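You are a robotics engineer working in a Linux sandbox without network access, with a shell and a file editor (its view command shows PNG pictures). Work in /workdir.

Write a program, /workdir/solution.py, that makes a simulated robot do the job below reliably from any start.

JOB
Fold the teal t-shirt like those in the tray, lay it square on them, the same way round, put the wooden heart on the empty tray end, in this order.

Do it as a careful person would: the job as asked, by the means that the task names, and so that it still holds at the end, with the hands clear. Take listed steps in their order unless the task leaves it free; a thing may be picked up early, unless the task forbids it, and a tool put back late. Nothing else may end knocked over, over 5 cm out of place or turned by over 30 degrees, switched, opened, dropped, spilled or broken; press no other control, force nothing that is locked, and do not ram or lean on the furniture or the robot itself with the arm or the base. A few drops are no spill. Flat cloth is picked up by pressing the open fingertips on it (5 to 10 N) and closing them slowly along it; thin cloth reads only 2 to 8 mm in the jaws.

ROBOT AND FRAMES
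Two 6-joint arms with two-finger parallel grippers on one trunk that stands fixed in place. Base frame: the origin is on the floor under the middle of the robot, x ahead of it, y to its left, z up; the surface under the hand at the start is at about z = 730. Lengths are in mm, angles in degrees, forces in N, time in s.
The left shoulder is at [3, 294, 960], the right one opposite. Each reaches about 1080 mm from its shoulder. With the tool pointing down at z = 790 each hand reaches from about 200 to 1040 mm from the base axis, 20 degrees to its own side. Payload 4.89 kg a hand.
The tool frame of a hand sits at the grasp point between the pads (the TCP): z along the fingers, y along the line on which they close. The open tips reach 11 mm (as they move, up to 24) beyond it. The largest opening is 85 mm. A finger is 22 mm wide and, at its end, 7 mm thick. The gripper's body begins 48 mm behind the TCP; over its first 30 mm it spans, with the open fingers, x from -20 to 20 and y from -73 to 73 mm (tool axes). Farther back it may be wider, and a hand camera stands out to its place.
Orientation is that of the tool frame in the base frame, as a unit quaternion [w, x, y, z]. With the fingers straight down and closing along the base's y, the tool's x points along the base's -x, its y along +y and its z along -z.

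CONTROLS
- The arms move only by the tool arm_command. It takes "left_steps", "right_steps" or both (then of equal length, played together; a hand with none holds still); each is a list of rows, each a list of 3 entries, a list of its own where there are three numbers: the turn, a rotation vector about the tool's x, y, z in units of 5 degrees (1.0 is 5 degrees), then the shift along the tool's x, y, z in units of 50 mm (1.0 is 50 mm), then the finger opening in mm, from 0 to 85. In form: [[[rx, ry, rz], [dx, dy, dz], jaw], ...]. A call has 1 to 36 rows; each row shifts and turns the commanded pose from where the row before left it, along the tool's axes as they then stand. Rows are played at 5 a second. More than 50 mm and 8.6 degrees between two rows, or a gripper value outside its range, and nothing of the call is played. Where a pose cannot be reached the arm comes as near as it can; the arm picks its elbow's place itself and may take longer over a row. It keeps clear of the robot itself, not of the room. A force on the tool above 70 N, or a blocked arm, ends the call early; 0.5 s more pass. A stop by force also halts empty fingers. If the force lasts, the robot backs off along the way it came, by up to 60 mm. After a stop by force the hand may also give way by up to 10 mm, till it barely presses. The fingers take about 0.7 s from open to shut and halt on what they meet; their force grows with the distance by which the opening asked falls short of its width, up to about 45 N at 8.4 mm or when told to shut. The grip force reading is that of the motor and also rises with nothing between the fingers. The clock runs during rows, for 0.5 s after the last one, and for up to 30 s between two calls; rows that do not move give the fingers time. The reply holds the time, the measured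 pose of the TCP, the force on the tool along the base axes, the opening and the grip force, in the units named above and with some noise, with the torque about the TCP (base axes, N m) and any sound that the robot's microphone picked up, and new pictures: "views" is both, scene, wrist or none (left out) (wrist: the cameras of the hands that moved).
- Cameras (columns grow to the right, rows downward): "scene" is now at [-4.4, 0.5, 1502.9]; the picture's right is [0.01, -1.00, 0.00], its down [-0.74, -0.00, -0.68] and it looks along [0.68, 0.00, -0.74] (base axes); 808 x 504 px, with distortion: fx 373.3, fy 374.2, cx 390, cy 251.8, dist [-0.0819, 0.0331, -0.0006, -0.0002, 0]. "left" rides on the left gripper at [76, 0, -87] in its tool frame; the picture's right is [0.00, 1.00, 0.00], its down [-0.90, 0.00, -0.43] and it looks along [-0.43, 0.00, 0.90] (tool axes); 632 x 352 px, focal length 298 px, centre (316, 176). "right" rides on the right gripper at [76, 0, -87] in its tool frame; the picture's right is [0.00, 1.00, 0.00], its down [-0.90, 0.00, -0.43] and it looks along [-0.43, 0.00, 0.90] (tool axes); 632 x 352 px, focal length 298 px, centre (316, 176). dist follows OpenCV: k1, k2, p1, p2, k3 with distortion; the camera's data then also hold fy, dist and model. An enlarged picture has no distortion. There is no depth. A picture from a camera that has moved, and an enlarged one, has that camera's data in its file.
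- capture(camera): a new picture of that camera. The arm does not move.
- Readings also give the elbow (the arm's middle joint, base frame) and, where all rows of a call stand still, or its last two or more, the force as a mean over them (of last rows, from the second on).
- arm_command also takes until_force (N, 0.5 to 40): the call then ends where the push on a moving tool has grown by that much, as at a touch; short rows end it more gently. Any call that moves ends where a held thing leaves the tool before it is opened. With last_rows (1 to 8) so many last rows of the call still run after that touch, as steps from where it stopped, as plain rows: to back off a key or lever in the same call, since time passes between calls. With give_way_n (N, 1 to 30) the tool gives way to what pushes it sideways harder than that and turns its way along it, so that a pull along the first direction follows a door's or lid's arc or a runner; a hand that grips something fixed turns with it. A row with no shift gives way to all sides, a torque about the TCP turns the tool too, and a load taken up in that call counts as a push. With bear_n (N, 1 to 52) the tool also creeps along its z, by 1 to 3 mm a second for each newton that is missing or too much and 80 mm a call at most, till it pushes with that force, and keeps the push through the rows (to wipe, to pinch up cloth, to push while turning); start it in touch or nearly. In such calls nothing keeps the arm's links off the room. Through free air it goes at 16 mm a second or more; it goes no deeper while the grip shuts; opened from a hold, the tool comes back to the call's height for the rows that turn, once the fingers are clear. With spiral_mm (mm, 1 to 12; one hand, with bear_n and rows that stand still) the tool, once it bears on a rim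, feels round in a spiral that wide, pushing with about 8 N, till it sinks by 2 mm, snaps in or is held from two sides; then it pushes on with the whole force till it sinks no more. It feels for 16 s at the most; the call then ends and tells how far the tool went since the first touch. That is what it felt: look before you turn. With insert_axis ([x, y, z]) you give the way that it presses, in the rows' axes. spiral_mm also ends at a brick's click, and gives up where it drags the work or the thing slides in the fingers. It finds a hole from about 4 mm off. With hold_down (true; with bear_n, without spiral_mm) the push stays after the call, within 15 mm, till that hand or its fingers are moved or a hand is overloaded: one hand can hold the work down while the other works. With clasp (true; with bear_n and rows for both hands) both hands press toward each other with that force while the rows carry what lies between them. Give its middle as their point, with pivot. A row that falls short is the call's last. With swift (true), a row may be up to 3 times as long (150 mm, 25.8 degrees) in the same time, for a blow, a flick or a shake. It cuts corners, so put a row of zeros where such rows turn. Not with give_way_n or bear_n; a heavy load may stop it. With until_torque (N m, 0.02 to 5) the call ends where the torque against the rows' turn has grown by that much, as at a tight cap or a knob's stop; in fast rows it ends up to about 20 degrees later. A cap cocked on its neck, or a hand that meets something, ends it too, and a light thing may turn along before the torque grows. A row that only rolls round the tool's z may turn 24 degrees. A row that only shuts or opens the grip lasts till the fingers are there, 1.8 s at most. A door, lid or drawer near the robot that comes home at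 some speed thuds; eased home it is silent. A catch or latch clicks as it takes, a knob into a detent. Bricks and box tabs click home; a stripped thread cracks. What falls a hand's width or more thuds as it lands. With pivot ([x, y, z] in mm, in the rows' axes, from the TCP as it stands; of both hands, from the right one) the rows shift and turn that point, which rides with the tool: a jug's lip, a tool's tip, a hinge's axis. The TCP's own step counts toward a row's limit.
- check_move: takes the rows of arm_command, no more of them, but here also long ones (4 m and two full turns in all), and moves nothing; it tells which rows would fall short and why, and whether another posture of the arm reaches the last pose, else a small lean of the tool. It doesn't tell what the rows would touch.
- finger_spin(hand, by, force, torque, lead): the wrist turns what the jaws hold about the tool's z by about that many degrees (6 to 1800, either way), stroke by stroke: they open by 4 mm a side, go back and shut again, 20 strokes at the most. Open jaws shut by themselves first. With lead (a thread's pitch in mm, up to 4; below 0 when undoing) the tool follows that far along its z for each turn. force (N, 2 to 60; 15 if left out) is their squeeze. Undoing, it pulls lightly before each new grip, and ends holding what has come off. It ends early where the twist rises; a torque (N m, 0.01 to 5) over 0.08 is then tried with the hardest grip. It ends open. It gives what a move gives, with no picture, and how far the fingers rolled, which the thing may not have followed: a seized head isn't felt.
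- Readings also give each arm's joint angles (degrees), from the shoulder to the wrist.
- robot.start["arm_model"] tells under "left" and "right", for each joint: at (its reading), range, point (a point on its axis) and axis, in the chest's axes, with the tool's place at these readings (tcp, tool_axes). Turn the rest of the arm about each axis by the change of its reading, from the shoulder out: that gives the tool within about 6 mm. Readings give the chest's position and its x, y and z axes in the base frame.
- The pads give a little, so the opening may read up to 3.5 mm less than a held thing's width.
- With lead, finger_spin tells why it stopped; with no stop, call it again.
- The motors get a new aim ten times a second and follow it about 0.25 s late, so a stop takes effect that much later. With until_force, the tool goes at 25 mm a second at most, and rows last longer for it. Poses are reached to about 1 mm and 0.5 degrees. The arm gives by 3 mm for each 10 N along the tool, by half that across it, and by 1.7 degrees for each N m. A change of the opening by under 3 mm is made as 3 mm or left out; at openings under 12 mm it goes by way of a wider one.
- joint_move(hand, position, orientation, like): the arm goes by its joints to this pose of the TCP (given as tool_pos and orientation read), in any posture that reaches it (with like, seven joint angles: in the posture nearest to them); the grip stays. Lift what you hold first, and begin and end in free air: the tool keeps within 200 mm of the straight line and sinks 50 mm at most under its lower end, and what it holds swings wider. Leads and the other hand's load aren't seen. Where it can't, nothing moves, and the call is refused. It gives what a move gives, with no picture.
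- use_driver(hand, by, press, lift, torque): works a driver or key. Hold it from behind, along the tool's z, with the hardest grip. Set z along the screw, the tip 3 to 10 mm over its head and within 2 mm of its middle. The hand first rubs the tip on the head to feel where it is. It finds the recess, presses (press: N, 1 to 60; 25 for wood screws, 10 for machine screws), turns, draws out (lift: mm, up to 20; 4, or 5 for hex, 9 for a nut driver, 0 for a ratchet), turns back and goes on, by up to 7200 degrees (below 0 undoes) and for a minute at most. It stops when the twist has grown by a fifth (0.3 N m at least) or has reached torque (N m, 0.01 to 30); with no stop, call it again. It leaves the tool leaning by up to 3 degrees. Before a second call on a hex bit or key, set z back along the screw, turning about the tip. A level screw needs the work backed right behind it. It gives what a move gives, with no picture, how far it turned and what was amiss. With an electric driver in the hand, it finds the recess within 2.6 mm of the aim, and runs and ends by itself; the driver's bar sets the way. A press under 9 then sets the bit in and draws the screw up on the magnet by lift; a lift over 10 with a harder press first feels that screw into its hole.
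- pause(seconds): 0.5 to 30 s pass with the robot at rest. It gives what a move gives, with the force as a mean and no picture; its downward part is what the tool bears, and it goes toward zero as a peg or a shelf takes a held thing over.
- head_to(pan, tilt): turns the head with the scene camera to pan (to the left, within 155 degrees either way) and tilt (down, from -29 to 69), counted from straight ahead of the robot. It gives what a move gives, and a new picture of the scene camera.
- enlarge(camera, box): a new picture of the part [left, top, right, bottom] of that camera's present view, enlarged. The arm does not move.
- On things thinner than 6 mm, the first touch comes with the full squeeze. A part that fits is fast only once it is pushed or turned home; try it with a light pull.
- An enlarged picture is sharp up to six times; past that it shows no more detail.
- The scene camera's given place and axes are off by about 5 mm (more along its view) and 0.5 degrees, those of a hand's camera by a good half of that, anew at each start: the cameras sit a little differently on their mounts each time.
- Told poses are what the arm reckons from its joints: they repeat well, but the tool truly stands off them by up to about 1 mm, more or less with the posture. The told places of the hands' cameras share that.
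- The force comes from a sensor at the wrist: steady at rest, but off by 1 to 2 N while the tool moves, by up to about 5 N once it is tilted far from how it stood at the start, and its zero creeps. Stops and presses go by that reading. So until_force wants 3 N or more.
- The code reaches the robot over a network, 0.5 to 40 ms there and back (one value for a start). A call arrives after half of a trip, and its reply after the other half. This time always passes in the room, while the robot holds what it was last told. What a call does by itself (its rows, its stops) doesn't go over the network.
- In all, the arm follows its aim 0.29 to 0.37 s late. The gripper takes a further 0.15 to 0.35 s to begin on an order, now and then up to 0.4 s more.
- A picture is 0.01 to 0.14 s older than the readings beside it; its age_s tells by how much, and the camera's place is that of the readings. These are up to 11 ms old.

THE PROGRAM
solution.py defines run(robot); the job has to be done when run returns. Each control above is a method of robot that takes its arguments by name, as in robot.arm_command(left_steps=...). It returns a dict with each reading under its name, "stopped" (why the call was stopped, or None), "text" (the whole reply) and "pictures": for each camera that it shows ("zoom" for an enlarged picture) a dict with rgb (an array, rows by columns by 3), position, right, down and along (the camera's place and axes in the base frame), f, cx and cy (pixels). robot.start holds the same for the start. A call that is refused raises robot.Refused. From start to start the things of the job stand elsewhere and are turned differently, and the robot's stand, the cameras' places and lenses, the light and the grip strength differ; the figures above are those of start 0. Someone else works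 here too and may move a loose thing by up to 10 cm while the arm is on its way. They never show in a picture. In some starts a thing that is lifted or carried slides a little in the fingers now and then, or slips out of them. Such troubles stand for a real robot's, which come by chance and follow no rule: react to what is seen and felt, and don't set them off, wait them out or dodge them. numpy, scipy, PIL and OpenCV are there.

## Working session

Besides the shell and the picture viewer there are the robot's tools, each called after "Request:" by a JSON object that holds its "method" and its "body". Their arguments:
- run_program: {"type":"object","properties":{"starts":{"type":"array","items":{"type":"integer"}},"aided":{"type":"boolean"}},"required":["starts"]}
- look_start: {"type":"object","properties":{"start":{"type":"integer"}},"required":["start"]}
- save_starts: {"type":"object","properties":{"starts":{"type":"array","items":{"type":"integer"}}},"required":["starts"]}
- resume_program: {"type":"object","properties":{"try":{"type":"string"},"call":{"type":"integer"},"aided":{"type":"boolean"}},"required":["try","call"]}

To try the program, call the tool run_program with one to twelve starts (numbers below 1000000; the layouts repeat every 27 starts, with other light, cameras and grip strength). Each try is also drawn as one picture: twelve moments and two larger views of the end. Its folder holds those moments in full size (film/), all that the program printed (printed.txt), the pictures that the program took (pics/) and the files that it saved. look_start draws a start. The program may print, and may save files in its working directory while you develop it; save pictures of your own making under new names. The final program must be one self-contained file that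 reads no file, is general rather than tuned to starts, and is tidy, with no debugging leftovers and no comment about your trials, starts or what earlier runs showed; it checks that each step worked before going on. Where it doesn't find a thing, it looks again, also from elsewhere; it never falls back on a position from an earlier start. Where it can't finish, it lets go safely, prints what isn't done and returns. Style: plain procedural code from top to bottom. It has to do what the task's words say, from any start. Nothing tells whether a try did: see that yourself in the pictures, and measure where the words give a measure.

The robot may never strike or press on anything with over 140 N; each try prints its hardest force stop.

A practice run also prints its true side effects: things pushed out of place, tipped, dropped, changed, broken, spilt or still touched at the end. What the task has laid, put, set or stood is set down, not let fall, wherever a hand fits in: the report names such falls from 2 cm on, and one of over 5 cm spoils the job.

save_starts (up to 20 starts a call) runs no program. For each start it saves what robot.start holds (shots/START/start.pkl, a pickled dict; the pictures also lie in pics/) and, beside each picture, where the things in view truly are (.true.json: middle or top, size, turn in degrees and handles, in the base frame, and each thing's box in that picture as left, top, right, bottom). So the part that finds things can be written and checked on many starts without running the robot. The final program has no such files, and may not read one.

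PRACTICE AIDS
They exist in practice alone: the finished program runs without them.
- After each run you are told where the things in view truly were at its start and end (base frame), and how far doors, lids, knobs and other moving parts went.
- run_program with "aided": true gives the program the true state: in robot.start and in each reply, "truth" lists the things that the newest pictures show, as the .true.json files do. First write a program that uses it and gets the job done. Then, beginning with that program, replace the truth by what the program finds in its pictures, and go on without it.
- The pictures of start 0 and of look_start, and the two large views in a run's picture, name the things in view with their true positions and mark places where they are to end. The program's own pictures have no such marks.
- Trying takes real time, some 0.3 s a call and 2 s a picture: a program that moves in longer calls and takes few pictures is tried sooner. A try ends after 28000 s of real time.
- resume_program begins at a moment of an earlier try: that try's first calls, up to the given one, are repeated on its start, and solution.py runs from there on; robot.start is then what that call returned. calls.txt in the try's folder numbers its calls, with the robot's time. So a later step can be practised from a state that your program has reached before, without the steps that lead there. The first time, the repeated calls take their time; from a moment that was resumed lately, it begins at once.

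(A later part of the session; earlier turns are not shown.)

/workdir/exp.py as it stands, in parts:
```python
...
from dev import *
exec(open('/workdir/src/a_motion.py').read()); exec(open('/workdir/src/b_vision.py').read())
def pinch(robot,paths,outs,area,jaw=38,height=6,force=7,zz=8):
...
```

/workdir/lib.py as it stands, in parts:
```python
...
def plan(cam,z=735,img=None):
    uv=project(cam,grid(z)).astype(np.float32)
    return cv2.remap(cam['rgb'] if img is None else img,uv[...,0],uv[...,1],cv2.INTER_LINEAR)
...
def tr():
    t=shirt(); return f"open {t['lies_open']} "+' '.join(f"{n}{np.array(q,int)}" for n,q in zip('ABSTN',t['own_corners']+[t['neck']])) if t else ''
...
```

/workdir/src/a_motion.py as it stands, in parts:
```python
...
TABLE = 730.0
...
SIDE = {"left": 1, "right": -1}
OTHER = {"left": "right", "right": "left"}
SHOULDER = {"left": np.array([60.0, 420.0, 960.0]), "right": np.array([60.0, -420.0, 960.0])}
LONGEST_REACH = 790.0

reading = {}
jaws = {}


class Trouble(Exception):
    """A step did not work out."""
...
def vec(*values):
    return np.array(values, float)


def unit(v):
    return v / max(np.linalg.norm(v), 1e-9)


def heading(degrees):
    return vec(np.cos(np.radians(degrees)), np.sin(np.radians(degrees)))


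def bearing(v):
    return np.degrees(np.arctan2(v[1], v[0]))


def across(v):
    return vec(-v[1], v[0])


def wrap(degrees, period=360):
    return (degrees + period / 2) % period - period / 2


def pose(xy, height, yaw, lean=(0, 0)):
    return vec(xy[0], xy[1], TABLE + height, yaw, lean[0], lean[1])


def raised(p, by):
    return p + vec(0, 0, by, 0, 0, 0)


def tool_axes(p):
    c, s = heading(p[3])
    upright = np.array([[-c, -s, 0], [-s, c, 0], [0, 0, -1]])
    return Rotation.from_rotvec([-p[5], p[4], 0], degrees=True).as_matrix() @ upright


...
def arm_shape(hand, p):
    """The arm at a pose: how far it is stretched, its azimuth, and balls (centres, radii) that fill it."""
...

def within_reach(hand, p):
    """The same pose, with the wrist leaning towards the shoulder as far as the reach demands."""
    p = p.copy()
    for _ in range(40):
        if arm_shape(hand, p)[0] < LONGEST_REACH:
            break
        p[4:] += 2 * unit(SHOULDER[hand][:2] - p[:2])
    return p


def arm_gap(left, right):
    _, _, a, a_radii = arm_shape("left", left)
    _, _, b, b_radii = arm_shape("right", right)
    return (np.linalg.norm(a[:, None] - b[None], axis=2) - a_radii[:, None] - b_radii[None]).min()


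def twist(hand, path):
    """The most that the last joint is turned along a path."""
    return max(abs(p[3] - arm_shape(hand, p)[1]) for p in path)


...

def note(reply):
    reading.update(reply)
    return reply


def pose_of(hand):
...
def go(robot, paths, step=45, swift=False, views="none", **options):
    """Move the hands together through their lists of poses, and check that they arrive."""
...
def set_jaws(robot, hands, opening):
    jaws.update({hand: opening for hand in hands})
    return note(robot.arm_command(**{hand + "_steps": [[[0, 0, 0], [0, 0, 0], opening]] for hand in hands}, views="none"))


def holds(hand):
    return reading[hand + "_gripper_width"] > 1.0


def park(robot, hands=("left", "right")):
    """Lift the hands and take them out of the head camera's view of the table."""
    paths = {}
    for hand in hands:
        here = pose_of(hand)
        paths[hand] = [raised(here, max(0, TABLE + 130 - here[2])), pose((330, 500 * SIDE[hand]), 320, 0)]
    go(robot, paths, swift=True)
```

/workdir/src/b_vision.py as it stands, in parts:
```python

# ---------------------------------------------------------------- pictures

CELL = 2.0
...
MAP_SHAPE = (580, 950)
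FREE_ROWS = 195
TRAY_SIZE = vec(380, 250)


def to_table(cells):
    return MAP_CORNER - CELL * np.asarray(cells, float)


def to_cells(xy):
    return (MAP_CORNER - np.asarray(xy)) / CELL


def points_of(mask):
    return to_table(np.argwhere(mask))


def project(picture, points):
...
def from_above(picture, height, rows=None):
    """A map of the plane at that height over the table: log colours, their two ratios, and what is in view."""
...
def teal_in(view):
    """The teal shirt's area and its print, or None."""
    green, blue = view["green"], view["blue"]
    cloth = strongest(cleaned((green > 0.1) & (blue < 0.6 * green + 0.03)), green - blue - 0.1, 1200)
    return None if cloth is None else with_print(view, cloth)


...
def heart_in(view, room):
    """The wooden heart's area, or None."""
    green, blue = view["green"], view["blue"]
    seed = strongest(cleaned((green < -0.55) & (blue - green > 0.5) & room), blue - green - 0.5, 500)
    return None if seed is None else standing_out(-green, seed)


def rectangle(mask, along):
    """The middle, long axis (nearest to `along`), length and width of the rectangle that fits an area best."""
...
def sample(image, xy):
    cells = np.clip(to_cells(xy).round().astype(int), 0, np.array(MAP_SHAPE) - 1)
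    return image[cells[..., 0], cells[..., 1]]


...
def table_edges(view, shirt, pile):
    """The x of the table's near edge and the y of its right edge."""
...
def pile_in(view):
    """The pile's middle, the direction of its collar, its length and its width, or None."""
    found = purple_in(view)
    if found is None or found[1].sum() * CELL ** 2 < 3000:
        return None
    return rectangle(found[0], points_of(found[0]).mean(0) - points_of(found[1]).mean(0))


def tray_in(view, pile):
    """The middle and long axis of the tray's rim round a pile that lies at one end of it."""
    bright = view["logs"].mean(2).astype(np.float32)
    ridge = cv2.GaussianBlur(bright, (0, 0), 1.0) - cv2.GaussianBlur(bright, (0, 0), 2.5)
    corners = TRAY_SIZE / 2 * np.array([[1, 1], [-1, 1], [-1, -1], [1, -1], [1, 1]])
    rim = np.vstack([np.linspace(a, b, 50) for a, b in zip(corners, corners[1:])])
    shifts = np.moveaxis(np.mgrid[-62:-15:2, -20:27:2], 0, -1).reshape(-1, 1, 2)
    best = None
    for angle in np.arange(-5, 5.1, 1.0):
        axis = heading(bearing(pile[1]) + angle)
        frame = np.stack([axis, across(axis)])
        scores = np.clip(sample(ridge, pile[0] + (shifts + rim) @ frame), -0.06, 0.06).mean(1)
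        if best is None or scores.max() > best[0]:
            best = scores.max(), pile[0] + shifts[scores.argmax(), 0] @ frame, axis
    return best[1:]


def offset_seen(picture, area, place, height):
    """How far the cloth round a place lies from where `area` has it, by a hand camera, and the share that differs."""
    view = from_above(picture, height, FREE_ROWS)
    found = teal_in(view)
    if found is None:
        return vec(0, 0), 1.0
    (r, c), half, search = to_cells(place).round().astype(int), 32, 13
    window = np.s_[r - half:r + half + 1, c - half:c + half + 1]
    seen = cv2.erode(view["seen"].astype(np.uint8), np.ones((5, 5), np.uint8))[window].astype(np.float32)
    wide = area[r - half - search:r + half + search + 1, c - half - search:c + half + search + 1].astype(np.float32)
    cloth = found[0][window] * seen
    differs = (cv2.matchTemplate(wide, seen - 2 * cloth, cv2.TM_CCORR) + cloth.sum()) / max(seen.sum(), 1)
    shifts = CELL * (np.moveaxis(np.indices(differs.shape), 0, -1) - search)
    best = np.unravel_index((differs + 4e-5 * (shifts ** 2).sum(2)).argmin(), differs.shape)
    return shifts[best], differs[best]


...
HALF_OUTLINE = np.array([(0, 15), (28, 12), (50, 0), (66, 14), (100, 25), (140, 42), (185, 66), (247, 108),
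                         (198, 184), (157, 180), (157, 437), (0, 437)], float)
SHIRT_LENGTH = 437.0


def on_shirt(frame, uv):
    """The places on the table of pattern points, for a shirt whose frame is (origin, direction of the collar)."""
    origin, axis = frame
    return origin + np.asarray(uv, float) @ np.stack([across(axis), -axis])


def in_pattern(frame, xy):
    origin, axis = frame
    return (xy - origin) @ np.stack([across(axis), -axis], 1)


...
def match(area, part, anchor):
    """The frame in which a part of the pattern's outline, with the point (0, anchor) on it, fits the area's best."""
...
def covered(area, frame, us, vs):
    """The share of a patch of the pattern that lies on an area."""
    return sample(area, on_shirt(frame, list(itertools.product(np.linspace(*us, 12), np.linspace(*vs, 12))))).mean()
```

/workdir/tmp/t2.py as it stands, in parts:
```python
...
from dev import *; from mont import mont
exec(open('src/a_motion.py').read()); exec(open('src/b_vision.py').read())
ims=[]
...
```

```bash
cd /workdir && python3 - <<'EOF'
s=open('src/a_motion.py').read()
s=s.replace('LONGEST_REACH = 790.0','SHORTEST_REACH, LONGEST_REACH = 230.0, 795.0')
s=s.replace('''def tool_axes(p):''','''def shifted(p, by):
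    return p + vec(by[0], by[1], 0, 0, 0, 0)


def leaned(p, by):
    return p + vec(0, 0, 0, 0, by[0], by[1])


def tool_axes(p):''')
a=s.index('def within_reach'); b=s.index('def arm_gap')
s=s[:a]+'''def within_reach(hand, p, upright_pads=False):
    """The same pose, with the wrist leaning as far as the arm's reach demands."""
    home = unit(SHOULDER[hand][:2] - p[:2])
    if upright_pads:
        home = heading(p[3]) * np.sign(heading(p[3]) @ home)
    most = 30 if upright_pads else min(70, 42 + (p[2] - TABLE) / 8)
    for _ in range(35):
        stretch = arm_shape(hand, p)[0]
        better = leaned(p, 2 * home * ((stretch > LONGEST_REACH) * 1.0 - (stretch < SHORTEST_REACH)))
        if np.array_equal(better, p) or np.linalg.norm(better[4:]) > max(most, np.linalg.norm(p[4:])):
            break
        p = better
    return p


def reaches(hand, path):
    return max(arm_shape(hand, p)[0] for p in path) < LONGEST_REACH + 10


'''+s[b:]
a=s.index('def twist'); b=s.index('def note')
s=s[:a]+'''def half_turns(hand, path):
    """The path with those half turns of the hand that suit the last joint best, each with its cost."""
    twists = np.array([p[3] - arm_shape(hand, p)[1] for p in path])
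    options = [(np.abs(twists + by).max(), by) for by in (-360, -180, 0, 180, 360)]
    return [(0.05 * twist + 10 * max(0, twist - 155), [p + vec(0, 0, 0, by, 0, 0) for p in path])
            for twist, by in sorted(options)[:2]]


def plan_for_one(hand, track):
    """A hand's path along a track that begins with a pinch."""
    return half_turns(hand, [within_reach(hand, p, k == 0) for k, p in enumerate(track)])[0][1]


def plan_for_two(left, right):
    """Both hands' paths along tracks that begin with a pinch, and a score; above 0 the arms can do it."""
    best = -np.inf, None
    for spread in (0, 12, 24):
        options = []
        for hand, track, beside in (("left", left, right), ("right", right, left)):
            away = [heading(p[3]) * np.sign(heading(p[3]) @ (p - q)[:2]) for p, q in zip(track, beside)]
            path = [within_reach(hand, leaned(p, spread * away[k]), k == 0) for k, p in enumerate(track)]
            cost = 0.3 * np.linalg.norm(path[0][4:]) + 500 * (not reaches(hand, path))
            options.append([(cost + extra, turned) for extra, turned in half_turns(hand, path)])
        for (cost_a, a), (cost_b, b) in itertools.product(*options):
            score = min(45, *map(arm_gap, a, b)) + 20 - cost_a - cost_b
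            if score > best[0]:
                best = score, {"left": a, "right": b}
    return best


'''+s[b:]
a=s.index('def park'); 
s=s[:a]+'''def travel(robot, goals):
    """Take hands through free air to their goals, one after the other if they would come close on the way."""
    def gap(order):
        here, least = {hand: pose_of(hand) for hand in SIDE}, 30
        for hands in order:
            there = {**here, **{hand: goals[hand] for hand in hands}}
            least = min(least, *map(arm_gap, *(np.linspace(here[hand], there[hand], 9)[1:-1] for hand in SIDE)))
            here = there
        return least

    for hands in max([[list(goals)]] + [[[hand] for hand in order] for order in itertools.permutations(goals)], key=gap):
        go(robot, {hand: [goals[hand]] for hand in hands}, swift=True)


def park(robot, hands=("left", "right")):
    """Lift the hands and take them out of the head camera's view of the table."""
    low = {hand: pose_of(hand) for hand in hands if pose_of(hand)[2] < TABLE + 100}
    if low:
        go(robot, {hand: [raised(p, TABLE + 130 - p[2])] for hand, p in low.items()}, swift=True)
    aside = {"left": max(500, bench.get("right", -500) + 850), "right": -500}
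    travel(robot, {hand: pose((330, aside[hand]), 320, 0) for hand in hands})


def release(robot, hands, opening=26):
    """Open the jaws, draw the fingers off along their length and park the hands."""
    set_jaws(robot, hands, opening)
    poses = {hand: pose_of(hand) for hand in hands}
    go(robot, {hand: [p - vec(*(45 * tool_axes(p)[:, 2]), 0, 0, 0)] for hand, p in poses.items()})
    park(robot, hands)

'''
s=s.replace("jaws = {}\n","jaws = {}\nbench = {}\n")
open('src/a_motion.py','w').write(s)

s=open('src/b_vision.py').read()
a=s.index('def tray_in'); b=s.index('def offset_seen')
s=s[:a]+'''def tray_in(view, guess):
    """The middle and long axis of the tray's rim, looked for round a guess of them."""
    bright = view["logs"].mean(2).astype(np.float32)
    ridge = cv2.GaussianBlur(bright, (0, 0), 1.0) - cv2.GaussianBlur(bright, (0, 0), 2.5)
    ridge = np.clip(ridge, -0.06, 0.06) * cv2.erode(view["seen"].astype(np.uint8), np.ones((13, 13), np.uint8))
    corners = TRAY_SIZE / 2 * np.array([[1, 1], [-1, 1], [-1, -1], [1, -1], [1, 1]])
    rim = np.vstack([np.linspace(a, b, 50) for a, b in zip(corners, corners[1:])])
    places = guess[0] + np.moveaxis(np.mgrid[-30:31:2, -30:31:2], 0, -1).reshape(-1, 2)
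    best = None
    for angle in np.arange(-7, 7.1, 0.5):
        axis = heading(bearing(guess[1]) + angle)
        scores = sample(ridge, places[:, None] + rim @ np.stack([axis, across(axis)])).mean(1)
        if best is None or scores.max() > best[0]:
            best = scores.max(), places[scores.argmax()], axis
    return best[1:]


def tray_under(pile):
    """Roughly where the tray is, given the pile at one end of it."""
    return pile[0] - 0.1 * TRAY_SIZE[0] * pile[1], pile[1]


'''+s[b:]
s=s.replace("astype(int), 32, 13","astype(int), 32, 18").replace("4e-5","3e-5")
s=s.replace('''    (r, c), half, search = to_cells(place).round().astype(int), 32, 18
''','''    half, search = 32, 18
    r, c = np.clip(to_cells(place).round().astype(int), half + search, np.array(MAP_SHAPE) - half - search - 1)
''')
open('src/b_vision.py','w').write(s)
EOF
cat > src/c_job.py <<'EOF'

# ---------------------------------------------------------------- looking round

def search(robot, finder, height, name):
    """What a finder sees in the head camera's picture, with that picture; the head turns until it is found."""
    pan, tilt = reading["head pan, tilt"]
    for turn, nod in ((0, 0), (0, -8), (25, 0), (-25, 0), (0, 10), (45, 0), (-45, 0)):
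        if turn or nod:
            picture = note(robot.head_to(pan=pan + turn, tilt=min(tilt + nod, 68)))["pictures"]["scene"]
        else:
            picture = robot.capture(camera="scene")["pictures"]["scene"]
        found = finder(from_above(picture, height))
        if found is not None:
            return found, picture
    raise Trouble(f"the {name} is nowhere to be seen")


def see_shirt(robot, height):
    """The teal shirt's area and print, from an enlarged picture of the head camera."""
    found, picture = search(robot, teal_in, height, "teal shirt")
    points = points_of(found[0])
    frame = [[x, y, TABLE + height] for x, y in itertools.product(*zip(points.min(0) - 50, points.max(0) + 50))]
    corners = project(picture, frame)
    box = np.clip([corners.min(0), corners.max(0)], 0, vec(*picture["rgb"].shape[1::-1]) - 1).astype(int).ravel()
    return teal_in(from_above(robot.enlarge(camera="scene", box=box.tolist())["pictures"]["zoom"], height)) or found


def on_table(margin):
    """The map's cells that lie on the table by that margin."""
    xy = to_table(np.moveaxis(np.indices(MAP_SHAPE), 0, -1))
    return (xy > vec(bench["near"], bench["right"]) + margin).all(2)


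def see_heart(robot):
    return points_of(search(robot, lambda view: heart_in(view, on_table(0)), 12, "wooden heart")[0]).mean(0)


def tray_breadth(axis):
    """How far the tray reaches along y from its middle."""
    return (TRAY_SIZE / 2) @ np.abs(axis[::-1])


def survey(robot):
    """Find the table's edges and the tray, and choose where the shirt is to lie for folding."""
    park(robot)
    note(robot.head_to(pan=reading["head pan, tilt"][0], tilt=52))
    shirt = points_of(search(robot, teal_in, 30, "teal shirt")[0][0]).mean(0)
    note(robot.head_to(pan=bearing(vec(650, shirt[1] + 350)), tilt=52))
    pile, picture = search(robot, pile_in, PILE_HEIGHT, "pile of shirts")
    bench["near"], bench["right"] = table_edges(from_above(picture, 0), shirt, pile[0])
    middle, axis = tray_in(from_above(picture, RIM_HEIGHT), tray_under(pile))
    bench["left"] = middle[1] - tray_breadth(axis)
    y = max(min(-40, bench["left"] - 310), bench["right"] + 275)
    bench["middle"] = vec(max(bench["near"] + 50, 390) + SHIRT_LENGTH / 2, y)
    bench["collar"] = heading(195 if y > 40 else 168)
    note(robot.head_to(pan=bearing(vec(800, y + 60)), tilt=50))


# ---------------------------------------------------------------- handling cloth

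def pinch(robot, paths, area, out=(0, 0), opening=40, thickness=4):
    """Pinch cloth at the paths' first poses, corrected by the hand cameras, and return the corrections.

    At an edge that faces along `out`, the inner finger stays put and the outer one sweeps the edge up to it.
    With a thickness of None, the hands feel for the cloth.
    """
    sweep = np.asarray(out) * (opening / 2 - 2)
    starts = {hand: raised(shifted(path[0], sweep), 0.2 * np.linalg.norm(path[0][4:])) for hand, path in paths.items()}
    jaws.update({hand: opening for hand in paths})
    travel(robot, {hand: raised(p, 130) for hand, p in starts.items()})
    offsets = {}
    for hand, p in starts.items():
        offsets[hand], differs = offset_seen(robot.capture(camera=hand)["pictures"][hand], area, p[:2], thickness or 10)
        if differs > 0.2:
            raise Trouble("the shirt is no longer where it was seen")
        starts[hand] = shifted(p, offsets[hand])
    if thickness is None:
        go(robot, {hand: [raised(p, 75)] for hand, p in starts.items()})
        go(robot, {hand: [raised(p, 5)] for hand, p in starts.items()}, step=6, until_force=6)
    else:
        go(robot, {hand: [raised(p, thickness + 30), raised(p, thickness + 2)] for hand, p in starts.items()})
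    steps = {}
    for hand, p in starts.items():
        follow = tool_axes(p).T @ vec(*-sweep, 0) / 4 / 50
        steps[hand + "_steps"] = [[[0, 0, 0], (follow * (k > 1)).tolist(), opening * share]
                                  for k, share in enumerate((1, 0.75, 0.5, 0.25, 0, 0))]
        jaws[hand] = 0
    note(robot.arm_command(**steps, bear_n=8, views="none"))
    check_hold(paths)
    return offsets


def check_hold(hands):
    for hand in hands:
        if not holds(hand):
            raise Trouble(f"the {hand} hand has no hold of the shirt")


def carry(robot, paths, part, step=45):
    """Take held cloth along a part of the paths, and check that it is still held."""
    go(robot, {hand: path[part] for hand, path in paths.items()}, step=step)
    check_hold(paths)


def let_go(robot):
    """Lower whatever cloth is held onto the free part of the table, open the jaws and park."""
    holding = {hand: pose_of(hand) for hand in SIDE if jaws[hand] == 0 and holds(hand)}
    if holding and max(p[2] for p in holding.values()) > TABLE + 45:
        idle = [hand for hand in SIDE if hand not in holding]
        if idle:
            release(robot, idle)
        by = bench["middle"] - np.mean([p[:2] for p in holding.values()], 0)
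        go(robot, {hand: [pose(p[:2] + by, height, p[3], p[4:] * share) for height, share in
                          ((max(p[2] - TABLE, 200), 1), (40, 0.5))] for hand, p in holding.items()})
    release(robot, list(SIDE), 40)


LIFTED = 6


def lay_tracks(grips, out, ends, way, hang, lead, floor=0):
    """Tracks of two grips on an edge that faces along `out`: peel the cloth up, then lay it out along `way`.

    The cloth hangs down by `hang`, and its free end touches down `lead` before the grips' `ends`.
    """
    line, final = grips[0] - grips[1], ends[0] - ends[1]
    yaw, turn, top = bearing(out) - 90, wrap(bearing(final) - bearing(line)), floor + hang + 45
    halfway = (np.mean(grips, 0) - 0.55 * hang * out + np.mean(ends, 0) - lead * way) / 2
    tracks = []
    for grip, end, side in zip(grips, ends, (0.5, -0.5)):
        track = [pose(grip - back * hang * out, up, yaw) for back, up in ((0, 0), (0.1, 0.4 * hang), (0.4, 0.85 * hang), (0.55, top))]
        track.append(pose(halfway + side * np.linalg.norm(line) * heading(bearing(line) + turn / 2), top, yaw + turn / 2))
        track.append(pose(end - lead * way, top, yaw + turn, 5 * way))
        track += [pose(end - back * lead * way, floor + 18 + up * (hang - 18), yaw + turn, tilt * way) for back, up, tilt in
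                  ((1, 1, 10), (0.72, 0.8, 18), (0.35, 0.48, 28), (0.1, 0.2, 36), (0, 0, 38))]
        tracks.append(track)
    return tracks


def stretch_and_lay(robot, paths, most):
    """Lift the held edge, pull it taut between the hands and lay the shirt out behind it."""
    carry(robot, paths, np.s_[1:LIFTED])
    poses = {hand: pose_of(hand) for hand in SIDE}
    line = unit((poses["left"] - poses["right"])[:2])
    go(robot, {hand: [shifted(p, SIDE[hand] * line * most / 2)] for hand, p in poses.items()}, step=5, until_force=3.5)
    wider = (pose_of("left") - pose_of("right") - paths["left"][LIFTED - 1] + paths["right"][LIFTED - 1])[:2] @ line - 8
    carry(robot, {hand: [shifted(p, SIDE[hand] * line * wider / 2) for p in path] for hand, path in paths.items()}, np.s_[LIFTED:])
    release(robot, list(SIDE))


# ---------------------------------------------------------------- spreading the shirt out

def tip_of(area, way):
    """The pose for pinching the tip of the cloth that lies farthest along `way`."""
    points = points_of(area & on_table(15))
    if not len(points):
        raise Trouble("the shirt is off the table")
    tip = points[points @ way > (points @ way).max() - 3].mean(0)
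    out = unit(tip - points[np.linalg.norm(points - tip, axis=1) < 45].mean(0))
    return pose(tip - 20 * out, 0, bearing(out))


def unravel(robot, area):
    """Let the shirt hang from one tip after another, until two far corners are in the hands, and lay it out."""
    x, y = max(bench["near"] + 170, 480), np.clip(0, bench["right"] + 340, bench["left"] - 340)
    hand = "right" if points_of(area)[:, 1].mean() < bench["middle"][1] + 100 else "left"
    grip = tip_of(area, vec(-1, 0))
    for hang in (420, 520):
        places = ((-190, hang + 15), (hang - 270, 40), (hang - 210, 20))
        track = [grip, raised(grip, 150)] + [pose((x, y + SIDE[hand] * aside), up, grip[3]) for aside, up in places]
        paths = {hand: plan_for_one(hand, track)}
        pinch(robot, paths, area, thickness=None)
        if jaws[OTHER[hand]] == 0:
            release(robot, [OTHER[hand]], 40)
        carry(robot, paths, np.s_[1:])
        area, _ = see_shirt(robot, 8)
        grip, hand = tip_of(area, vec(0, -SIDE[hand])), OTHER[hand]
    pinch(robot, {hand: plan_for_one(hand, [grip, pose((x, y + SIDE[hand] * 260), 200, grip[3])])}, area, thickness=None)
    poses = [pose_of(hand) for hand in SIDE]
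    half = np.linalg.norm((poses[0] - poses[1])[:2]) / 2 - 5
    ends = [vec(max(bench["near"] + 70, 420), y + side * half) for side in (1, -1)]
    tracks = lay_tracks([p[:2] for p in poses], vec(-1, 0), ends, vec(-1, 0), 330, 320)
    paths = {hand: [within_reach(hand, vec(*q[:3], p[3], *q[4:])) for q in track] for hand, p, track in zip(SIDE, poses, tracks)}
    stretch_and_lay(robot, paths, 220)


def edge_near(area, place, out):
    """The point of the area's outline on the line through `place` along `out`, if there is one close by."""
    line = place + np.arange(-45, 46, 1.0)[:, None] * out
    inside = sample(area, line)
    return line[np.flatnonzero(inside)[-1]] if inside.any() and not inside[-1] else None


def shoulder_grips(area, frame):
    """Where to hold the shirt on the top of each sleeve, or on the shoulder where the sleeve is tucked in."""
    grips = []
    for side in (1, -1):
        def edge(u):
            return edge_near(area, on_shirt(frame, (side * u, np.interp(u, *HALF_OUTLINE[:8].T))), frame[1])

        u = 175 if edge(205) is not None else 110
        if edge(u) is None:
            return None
        grips.append(edge(u) - BITE * frame[1])
    return grips


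def hem_grips(area, frame):
    grips = []
    for side in (1, -1):
        seam = edge_near(area, on_shirt(frame, (side * 157, SHIRT_LENGTH - 30)), side * across(frame[1]))
        hem = None if seam is None else edge_near(area, seam - side * 20 * across(frame[1]) - 30 * frame[1], -frame[1])
        if hem is None:
            return None
        grips.append(hem + BITE * frame[1])
    return grips


def edges_to_hold(area, last):
    """The shirt's recognisable edges, the most promising first, as (name, grips, out, length below the grips)."""
    if area.sum() * CELL ** 2 < 0.52 * SHIRT_AREA:
        return []
    edges = []
    frame, misfit = match(area, lambda u, v: v < 100, 15)
    if misfit < 5.2 and covered(area, frame, (-100, 100), (40, 220)) > 0.85:
        edges.append((misfit - 1.5, "shoulders", shoulder_grips(area, frame), frame[1], 355))
    frame, misfit = match(area, lambda u, v: v > 300, SHIRT_LENGTH)
    if misfit < 4.5 and covered(area, frame, (-130, 130), (200, 420)) > 0.85:
        edges.append((misfit, "hem", hem_grips(area, frame), -frame[1], 410))
    return [edge[1:] for edge in sorted(edges, key=lambda edge: edge[0] + 3 * (edge[1] == last)) if edge[2] is not None]


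def plan_final_lay(edge, face_up):
    """Paths that lay the shirt face down at the place for folding, if the hands need not cross for it."""
    name, grips, out, hang = edge
    way = bench["collar"] * (1 if name == "shoulders" else -1)
    middle = bench["middle"] + way * (hang - SHIRT_LENGTH / 2)
    left = across(way) * np.sign(across(way)[1])
    grips = sorted(grips, key=lambda grip: -(grip @ across(out)) * (left @ across(way)) * (-1 if face_up else 1))
    if abs(wrap(bearing(grips[0] - grips[1]) - 90)) > 115:
        return -np.inf, None
    half = np.linalg.norm(grips[0] - grips[1]) / 2
    return plan_for_two(*lay_tracks(grips, out, [middle + left * half, middle - left * half], way, hang, hang + 45))


def plan_crosswise_lay(edge):
    """Paths that lay the shirt with the held edge pointing away from the robot, where the hands can change places."""
    _, grips, out, hang = edge
    grips = sorted(grips, key=lambda grip: -grip[1])
    length, x = np.linalg.norm(grips[0] - grips[1]), max(bench["near"] + 100, 390)
    plans = []
    for side, y in ((1, max(0, bench["right"] + hang + 60)), (-1, min(0, bench["left"] - hang - 60))):
        y = np.clip(y, bench["right"] + 100, bench["left"] - 100)
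        for ends in itertools.permutations([vec(x, y), vec(x + length, y)]):
            score, paths = plan_for_two(*lay_tracks(grips, out, ends, vec(0, side), hang, hang + 20))
            plans.append((score - 0.15 * abs(y), paths))
    return max(plans, key=lambda plan: plan[0])


def lies_ready(area, face_up):
    """The shirt's frame if it lies flat and face down at the place for folding, else None."""
    frame, misfit = match(area, lambda u, v: v > -1, 15)
    patches = [((side * 170, side * 215), (95, 150)) for side in (1, -1)] + [((-45, 45), (25, 50))]
    patches += [((side * 90, side * 138), (380, 418)) for side in (1, -1)]
    flat = misfit < 6.5 and min(covered(area, frame, *patch) for patch in patches) > 0.88
    in_place = frame[1] @ bench["collar"] > 0.95 and np.linalg.norm(on_shirt(frame, (0, SHIRT_LENGTH / 2)) - bench["middle"]) < 70
    return frame if flat and in_place and not face_up else None


def spread_out(robot):
    """Lay the shirt out again and again until it is ready for folding; return its frame."""
    lays, last = 0, None
    for _ in range(16):
        area, white = see_shirt(robot, 5)
        face_up = white.sum() * CELL ** 2 > 900
        frame = lies_ready(area, face_up)
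        if frame is not None:
            return frame
        edges = edges_to_hold(area, last) if lays < 5 else []
        plans = itertools.chain(((edge, edge[0], plan_final_lay(edge, face_up)) for edge in edges),
                                ((edge, None, plan_crosswise_lay(edge)) for edge in edges))
        choice = next((plan for plan in plans if plan[2][0] > 0), None)
        try:
            if choice is None:
                lays, last = 0, None
                unravel(robot, area)
            else:
                edge, last, (_, paths) = choice
                lays += 1
                pinch(robot, paths, area, edge[2])
                stretch_and_lay(robot, paths, 90)
        except Trouble as trouble:
            print("Spreading out again:", trouble)
            let_go(robot)
    raise Trouble("the shirt would not lie flat")


# ---------------------------------------------------------------- folding

def fold_track(grip, out, radius, tilt, end_height):
    """The track of a grip on an edge that faces along `out`, over a fold line that is `radius` further in."""
    return [pose(grip - out * radius * (1 - np.cos(np.pi * k)), 0.85 * radius * np.sin(np.pi * k) + end_height * k,
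                 bearing(out) - 90, -out * tilt * min(1, 1.3 * k)) for k in np.linspace(0, 1, 7)]


def fold_over(robot, area, tracks, out, thickness):
    """Fold an edge over with both hands; an empty pinch is tried again."""
    score, paths = max((plan_for_two(*order) for order in (tracks, tracks[::-1])), key=lambda plan: plan[0])
    if score < -25:
        raise Trouble("the shirt lies where the hands cannot fold it")
    offsets = pinch(robot, paths, area, out, thickness=thickness)
    carry(robot, {hand: [shifted(p, offsets[hand]) for p in path] for hand, path in paths.items()}, np.s_[1:], step=30)
    release(robot, list(SIDE))


def fold_side(robot, frame, side):
    area, _ = see_shirt(robot, 5)
    out = side * across(frame[1])
    uv = in_pattern(frame, points_of(area)) * vec(side, 1)
    sleeve = uv[uv[:, 0] > uv[:, 0].max() - 45, 1].mean()
    hem = uv[(uv[:, 0] > 100) & (uv[:, 0] < 135), 1].max() - 22
    tracks = []
    for v, end_height in ((sleeve, 22), (hem, 18)):
        u = uv[np.abs(uv[:, 1] - v) < 5, 0].max() - BITE
        if u < FOLD_LINE + 15:
            raise Trouble("a side of the shirt is out of shape")
        tracks.append(fold_track(on_shirt(frame, (side * u, v)), out, u - FOLD_LINE, 40, end_height))
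    fold_over(robot, area, tracks, out, 4)


def neat_rectangle(area, along, lengths, name):
    """The rectangle of a folded shirt, after checking its size and that nothing sticks out."""
    middle, axis, length, width = rectangle(area, along)
    beyond = (np.abs(in_pattern((middle, axis), points_of(area))) - vec(width, length) / 2).max()
    if not (lengths[0] < length < lengths[1] and 165 < width < 208 and beyond < 22):
        raise Trouble(f"the {name} is not neat")
    return middle, axis, length, width


def fold_in_half(robot, collar):
    """Bring the hem up to just below the collar."""
    area, _ = see_shirt(robot, 8)
    middle, axis, _, width = neat_rectangle(area, collar, (395, 455), "shirt with its sides folded in")
    uv = in_pattern((middle, axis), points_of(area))
    top = np.percentile(uv[:, 1], 0.3)
    tracks = []
    for u in (width / 2 - 26, 26 - width / 2):
        hem = uv[np.abs(uv[:, 0] - u) < 10, 1].max()
        tracks.append(fold_track(on_shirt((middle, axis), (u, hem - BITE)), -axis, (hem - top - 24) / 2 - BITE, 35, 28))
    fold_over(robot, area, tracks, -axis, 10)
    return axis


def fold(robot):
    """Spread the shirt out and fold it; return the direction of its collar."""
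    frame = spread_out(robot)
    for side in (1, -1):
        fold_side(robot, frame, side)
    return fold_in_half(robot, frame[1])


# ---------------------------------------------------------------- the tray and the pile

def view_from_left_hand(robot, place, height):
    """A map of the surroundings of a place, from the left hand's camera high above it."""
    jaws["left"] = 85
    travel(robot, {"left": pose(place - vec(60, 0), 420, 0)})
    picture = robot.capture(camera="left")["pictures"]["left"]
    return [from_above(picture, level) for level in height]


def slide_tray(robot, tray, goal):
    """Slide the tray by its rim from where it stands to the goal, both as (middle, long axis)."""
    start, end = (pose(middle - 95 * axis - TRAY_SIZE[1] / 2 * across(axis), 7, bearing(axis)) for middle, axis in (tray, goal))
    jaws["left"] = 40
    travel(robot, {"left": raised(start, 120)})
    go(robot, {"left": [raised(start, 22)]})
    try:
        if go(robot, {"left": [start]}, step=6, until_force=6)["stopped"]:
            raise Trouble("a finger came down on the tray's rim")
        set_jaws(robot, ["left"], 0)
        if not holds("left"):
            raise Trouble("the tray's rim is not in the jaws")
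        if go(robot, {"left": [start + (end - start) * min(1, 15 / np.linalg.norm((end - start)[:2]))]}, step=5, until_force=15)["stopped"]:
            raise Trouble("the tray does not slide")
        go(robot, {"left": [end]}, step=16)
    finally:
        set_jaws(robot, ["left"], 30)
        go(robot, {"left": [raised(pose_of("left"), 110)]})


def move_tray(robot, guess, goal):
    """Slide the tray until it is seen at the goal; return where it stands."""
    for _ in range(4):
        tray = tray_in(view_from_left_hand(robot, guess[0], [RIM_HEIGHT])[0], guess)
        bench.setdefault("tray home", tray)
        bench["tray"] = tray
        aim = goal(tray)
        if np.linalg.norm(tray[0] - aim[0]) < 12 and tray[1] @ aim[1] > 0.997:
            return tray
        try:
            slide_tray(robot, tray, aim)
            guess = bench["tray"] = aim
        except Trouble as trouble:
            print("Taking the tray again:", trouble)
    raise Trouble("the tray could not be slid")


def fetch_tray(robot, area):
    """Slide the tray up to the folded shirt, where both hands reach over the pile."""
    def beside_shirt(tray):
        y = points_of(area)[:, 1].max() + 50 + tray_breadth(bench["tray home"][1])
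        return vec(max(bench["near"] + 195, 540), y), bench["tray home"][1]

    pile, picture = search(robot, pile_in, PILE_HEIGHT, "pile of shirts")
    return move_tray(robot, tray_in(from_above(picture, RIM_HEIGHT), tray_under(pile)), beside_shirt)


def return_tray(robot):
    if "tray" in bench:
        move_tray(robot, bench["tray"], lambda tray: bench["tray home"])
        del bench["tray"]
        park(robot, ["left"])


def stack(robot, collar):
    """Take the folded shirt by its fold with both hands, turn it face up and lay it on the pile."""
    area, _ = see_shirt(robot, 15)
    neat_rectangle(area, collar, (195, 250), "folded shirt")
    tray = fetch_tray(robot, area)
    pile = pile_in(view_from_left_hand(robot, tray[0], [PILE_HEIGHT])[0])
    if pile is None:
        raise Trouble("the pile is not seen on the tray")
    park(robot, ["left"])
    area, _ = see_shirt(robot, 15)
    middle, axis, length, width = neat_rectangle(area, collar, (195, 250), "folded shirt")
    bite, half = 34, width / 2 - 27
    grips = [middle - axis * (length / 2 - bite) - side * half * across(axis) for side in (1, -1)]
    ends = [pile[0] - pile[1] * (pile[2] / 2 - bite) + side * half * across(pile[1]) for side in (1, -1)]
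    score, paths = plan_for_two(*lay_tracks(grips, -axis, ends, -pile[1], length - bite + 10, length - bite, PILE_HEIGHT))
    if score < -25:
        raise Trouble("the hands cannot both reach over the pile")
    offset = np.mean(list(pinch(robot, paths, area, -axis, opening=50, thickness=14).values()), 0)
    carry(robot, {hand: [shifted(p, offset) for p in path] for hand, path in paths.items()}, np.s_[1:4], step=30)
    carry(robot, paths, np.s_[4:LIFTED], step=30)
    carry(robot, paths, np.s_[LIFTED:], step=20)
    release(robot, list(SIDE), 30)
    check_stack(robot, tray, pile)


def check_stack(robot, tray, pile):
    found = teal_in(view_from_left_hand(robot, tray[0], [PILE_HEIGHT + 12])[0])
    park(robot, ["left"])
    if found is None:
        raise Trouble("the shirt is not on the pile")
    middle, axis, length, width = neat_rectangle(found[0], pile[1], (190, 250), "shirt on the pile")
    return middle, axis, length, width


# ---------------------------------------------------------------- the wooden heart

def move_heart(robot, goal, floor, via=(), axis=None):
    """Pick the heart up with the right hand, carry it low and set it down at the goal."""
    place = see_heart(robot)
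    jaws["right"] = 72
    for _ in range(5):
        azimuth = bearing(place - SHOULDER["right"][:2])
        travel(robot, {"right": pose(place, 170, azimuth)})
        heart = heart_in(from_above(robot.capture(camera="right")["pictures"]["right"], 14), on_table(-20))
        if heart is None:
            park(robot, ["right"])
            place = see_heart(robot)
        elif np.linalg.norm(points_of(heart).mean(0) - place) > 40:
            place = points_of(heart).mean(0)
        else:
            break
    else:
        raise Trouble("the heart is not where it was seen")
    points = points_of(heart)
    yaw = min(azimuth + np.arange(-45, 46, 3), key=lambda yaw: np.ptp(points @ heading(yaw + 90)))
    place, spread = points.mean(0), (points - points.mean(0)) @ heading(yaw + 90)
    place = place + heading(yaw + 90) * (spread.max() + spread.min()) / 2
    final = bearing(goal - SHOULDER["right"][:2])
    if axis is not None:
        final = bearing(axis) + np.clip(final - bearing(axis), -30, 30)
    for lean in range(0, 31, 3):
        path = [pose(xy, up + 0.2 * lean, angle, -lean * heading(angle)) for xy, up, angle in
                [(place, 1, yaw), (place, 28, yaw), *[(xy, 28, final) for xy in via], (goal, 28, final), (goal, floor - 6, final)]]
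        if max(arm_shape("right", p)[0] for p in path) < LONGEST_REACH - 5:
            break
    go(robot, {"right": [raised(path[0], 50), raised(path[0], 22)]})
    try:
        if go(robot, {"right": path[:1]}, step=6, until_force=6)["stopped"]:
            raise Trouble("a finger came down on the heart")
        width = set_jaws(robot, ["right"], 0)["right_gripper_width"]
        if not 25 < width < 55:
            raise Trouble("the heart is not in the jaws")
        go(robot, {"right": path[1:-1]}, step=25)
        if abs(reading["right_gripper_width"] - width) > 12:
            raise Trouble("the heart has slipped out")
        go(robot, {"right": path[-1:]}, step=4, until_force=4)
    finally:
        set_jaws(robot, ["right"], min(85, max(58, reading["right_gripper_width"])))
        go(robot, {"right": [raised(pose_of("right"), 110)]})
        park(robot, ["right"])


def repeat(robot, step, times):
    """Do a step until it works."""
    for attempt in range(times):
        try:
            return step(robot)
        except Trouble as trouble:
            if attempt == times - 1:
                raise
            print("Trying again:", trouble)
            let_go(robot)


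def clear_heart_away(robot):
    """Set the heart aside if it lies where the shirt is to be spread."""
    place = see_heart(robot)
    aside = vec(max(bench["middle"][0] + 290, 900), bench["right"] + 60)
    if place[0] < aside[0] + 60 and place[1] > bench["middle"][1] - 330 and np.linalg.norm(place - aside) > 50:
        move_heart(robot, aside, 0)


def place_heart(robot):
    middle, axis = bench["tray"]
    goal = middle - axis * (TRAY_SIZE[0] / 2 - 65)
    move_heart(robot, goal, 4, [goal - 230 * across(axis)], axis)
    if np.linalg.norm(see_heart(robot) - goal) > 45:
        raise Trouble("the heart is not on the tray's end")


def fold_and_stack(robot):
    return_tray(robot)
    stack(robot, fold(robot))


def run(robot):
    bench.clear()
    note(robot.start)
    jaws.update(left=85, right=85)
    to_do = ["fold the shirt and lay it on the pile", "put the heart on the tray", "slide the tray back"]
    try:
        survey(robot)
        repeat(robot, clear_heart_away, 3)
        repeat(robot, fold_and_stack, 3)
        to_do.pop(0)
        repeat(robot, place_heart, 4)
        to_do.pop(0)
        repeat(robot, return_tray, 2)
        print("Done.")
    except (Trouble, robot.Refused) as trouble:
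        print(f"Stopped: {trouble}. Not done: {'; '.join(to_do)}.")
        let_go(robot)
EOF
python3 - <<'EOF'
s=open('/workdir/src/b_vision.py').read()
s=s.replace("TRAY_SIZE = vec(380, 250)\n","TRAY_SIZE = vec(380, 250)\nRIM_HEIGHT = 16.0\nPILE_HEIGHT = 44.0\n")
s=s.replace("SHIRT_LENGTH = 437.0\n","SHIRT_LENGTH = 437.0\nSHIRT_AREA = 145000.0\nFOLD_LINE = 89.0\nBITE = 28.0\n")
open('/workdir/src/b_vision.py','w').write(s)
EOF
cat > tmp/t6.py <<'EOF'
import sys,pickle,glob; sys.path.insert(0,'/workdir')
from dev import *
for f in sorted(glob.glob('src/*.py')): exec(open(f).read())
def info(pl):
    sc,p=pl
    if p is None: return 'x'
    return f"{sc:.0f}/{min(map(arm_gap,p['left'],p['right'])):.0f}/{max(np.linalg.norm(p[h][0][4:]) for h in p):.0f}"
L={0:(302,-530,232,-8),2:(334,-118,575,11),10:(404,-476,285,4),13:(192,-262,480,-8),14:(296,-156,595,6),21:(186,-632,125,-2),12:(248,-620,97,14),19:(292,-420,310,19),4:(292,-522,215,-17)}
for s,(xn,yr,yl,ty) in L.items():
    t=time.time(); bench.update(near=xn,right=yr,left=yl)
    y=max(min(-40,yl-310),yr+275); bench['middle']=vec(max(xn+50,390)+218,y); bench['collar']=heading(195 if y>40 else 168)
    a=bench['collar']; fr=(bench['middle']+218*a,a); R=[]
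    def both(tr): return max((plan_for_two(*o) for o in(tr,tr[::-1])),key=lambda p:p[0])
    for sd in(1,-1):
        out=sd*across(a); R.append(info(both([fold_track(on_shirt(fr,(sd*205,128)),out,116,40,22),fold_track(on_shirt(fr,(sd*129,415)),out,40,40,18)])))
    R.append(info(both([fold_track(on_shirt(fr,(u,409)),-a,178,35,28) for u in(66,-66)])))
    pk=on_shirt(fr,[(95,0),(-95,0),(95,229),(-95,229)]); d=heading(ty); tr=vec(max(xn+195,540),pk[:,1].max()+50+tray_breadth(d)); pc=tr+35*d
    g=[on_shirt(fr,(-k*66,195)) for k in(1,-1)]; e=[pc-d*72+k*66*across(d) for k in(1,-1)]
    R.append(info(plan_for_two(*lay_tracks(g,-a,e,-d,195,185,44))))
    yc=np.clip(0,yr+340,yl-340); R.append('| D')
    for th in(40,-40):
        b=heading(th); f2=(vec(max(xn+70,420)+200,yc+np.sign(th)*100),b); edge=('shoulders',[on_shirt(f2,(k*175,90)) for k in(1,-1)],b,355)
        R.append(info(plan_final_lay(edge,True))); pl=plan_crosswise_lay(edge); R.append(info(pl))
        ends=[pl[1][h][-1][:2] for h in SIDE]; w=unit((pl[1]['left'][-1]-pl[1]['left'][6])[:2]); R.append(f"y{ends[0][1]:.0f}")
        edge=('shoulders',ends,w,355); R+=[info(plan_final_lay(edge,fu)) for fu in(0,1)]; R.append('|')
    edge=('hem',[on_shirt(fr,(k*137,409)) for k in(1,-1)],-a,410); R.append(info(plan_final_lay(edge,0))); R.append(info(plan_crosswise_lay(edge)))
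    print(s,bench['middle'],tr,*R,f'{time.time()-t:.0f}s')
EOF
python3 tmp/t6.py
```

```text
0 [608. -78.] [540. 260.] 62/75/0 62/58/0 42/88/24 42/58/24 | D 54/164/0 17/30/0 y-183 54/67/0 55/88/4 | 56/162/0 59/78/0 y0 56/104/0 24/15/0 | 57/126/0 56/60/0 4s
2 [608. 157.] [540. 461.] 62/47/0 62/65/0 42/63/24 41/60/24 | D 56/181/0 57/73/0 y0 56/98/0 1/-9/0 | 55/115/0 -4/-19/0 y0 56/98/0 1/-9/0 | 54/126/8 22/14/8 4s
10 [672. -40.] [599. 286.] 62/70/0 57/45/16 42/91/24 43/56/24 | D 54/173/0 28/33/0 y-130 54/53/0 51/76/18 | 57/173/0 -8/-2/0 y-130 54/53/0 51/76/18 | 56/126/2 25/44/2 4s
13 [608.  13.] [540. 351.] 62/78/0 59/75/8 43/56/24 43/57/24 | D 55/202/0 59/81/0 y0 53/106/0 34/22/0 | 57/173/0 31/40/0 y153 57/74/0 53/66/0 | 57/126/0 55/60/0 3s
14 [608. 119.] [540. 408.] 62/58/0 62/75/0 42/71/24 41/60/24 | D 56/155/0 58/80/0 y0 56/105/0 28/18/0 | 54/142/0 -5/-20/0 y0 56/105/0 28/18/0 | 57/126/0 56/60/0 4s
21 [ 608. -185.] [540. 135.] 62/46/0 45/28/0 42/63/26 42/84/24 | D 56/120/0 -5/-20/0 y0 55/106/0 33/22/0 | 56/183/0 58/81/0 y0 55/106/0 33/22/0 | 54/126/10 52/60/10 4s
12 [ 608. -213.] [540. 143.] 53/38/4 48/32/0 -459/65/28 42/75/24 | D 56/101/0 -6/-21/0 y-3 55/107/0 33/22/0 | 56/186/0 57/82/0 y-3 55/107/0 33/22/0 | 51/126/20 49/60/20 4s
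19 [608. -40.] [540. 328.] 62/76/0 62/69/0 42/91/24 42/52/24 | D 54/200/0 43/59/0 y-105 54/81/0 52/41/0 | 56/173/0 59/81/0 y0 56/106/0 30/21/0 | 57/126/0 49/55/0 3s
4 [608. -95.] [540. 268.] 62/70/0 62/53/0 42/75/24 42/57/24 | D 55/161/0 7/23/0 y-200 55/68/0 54/98/6 | 56/158/0 59/81/0 y0 56/106/0 30/21/0 | 57/126/0 56/60/0 4s
```

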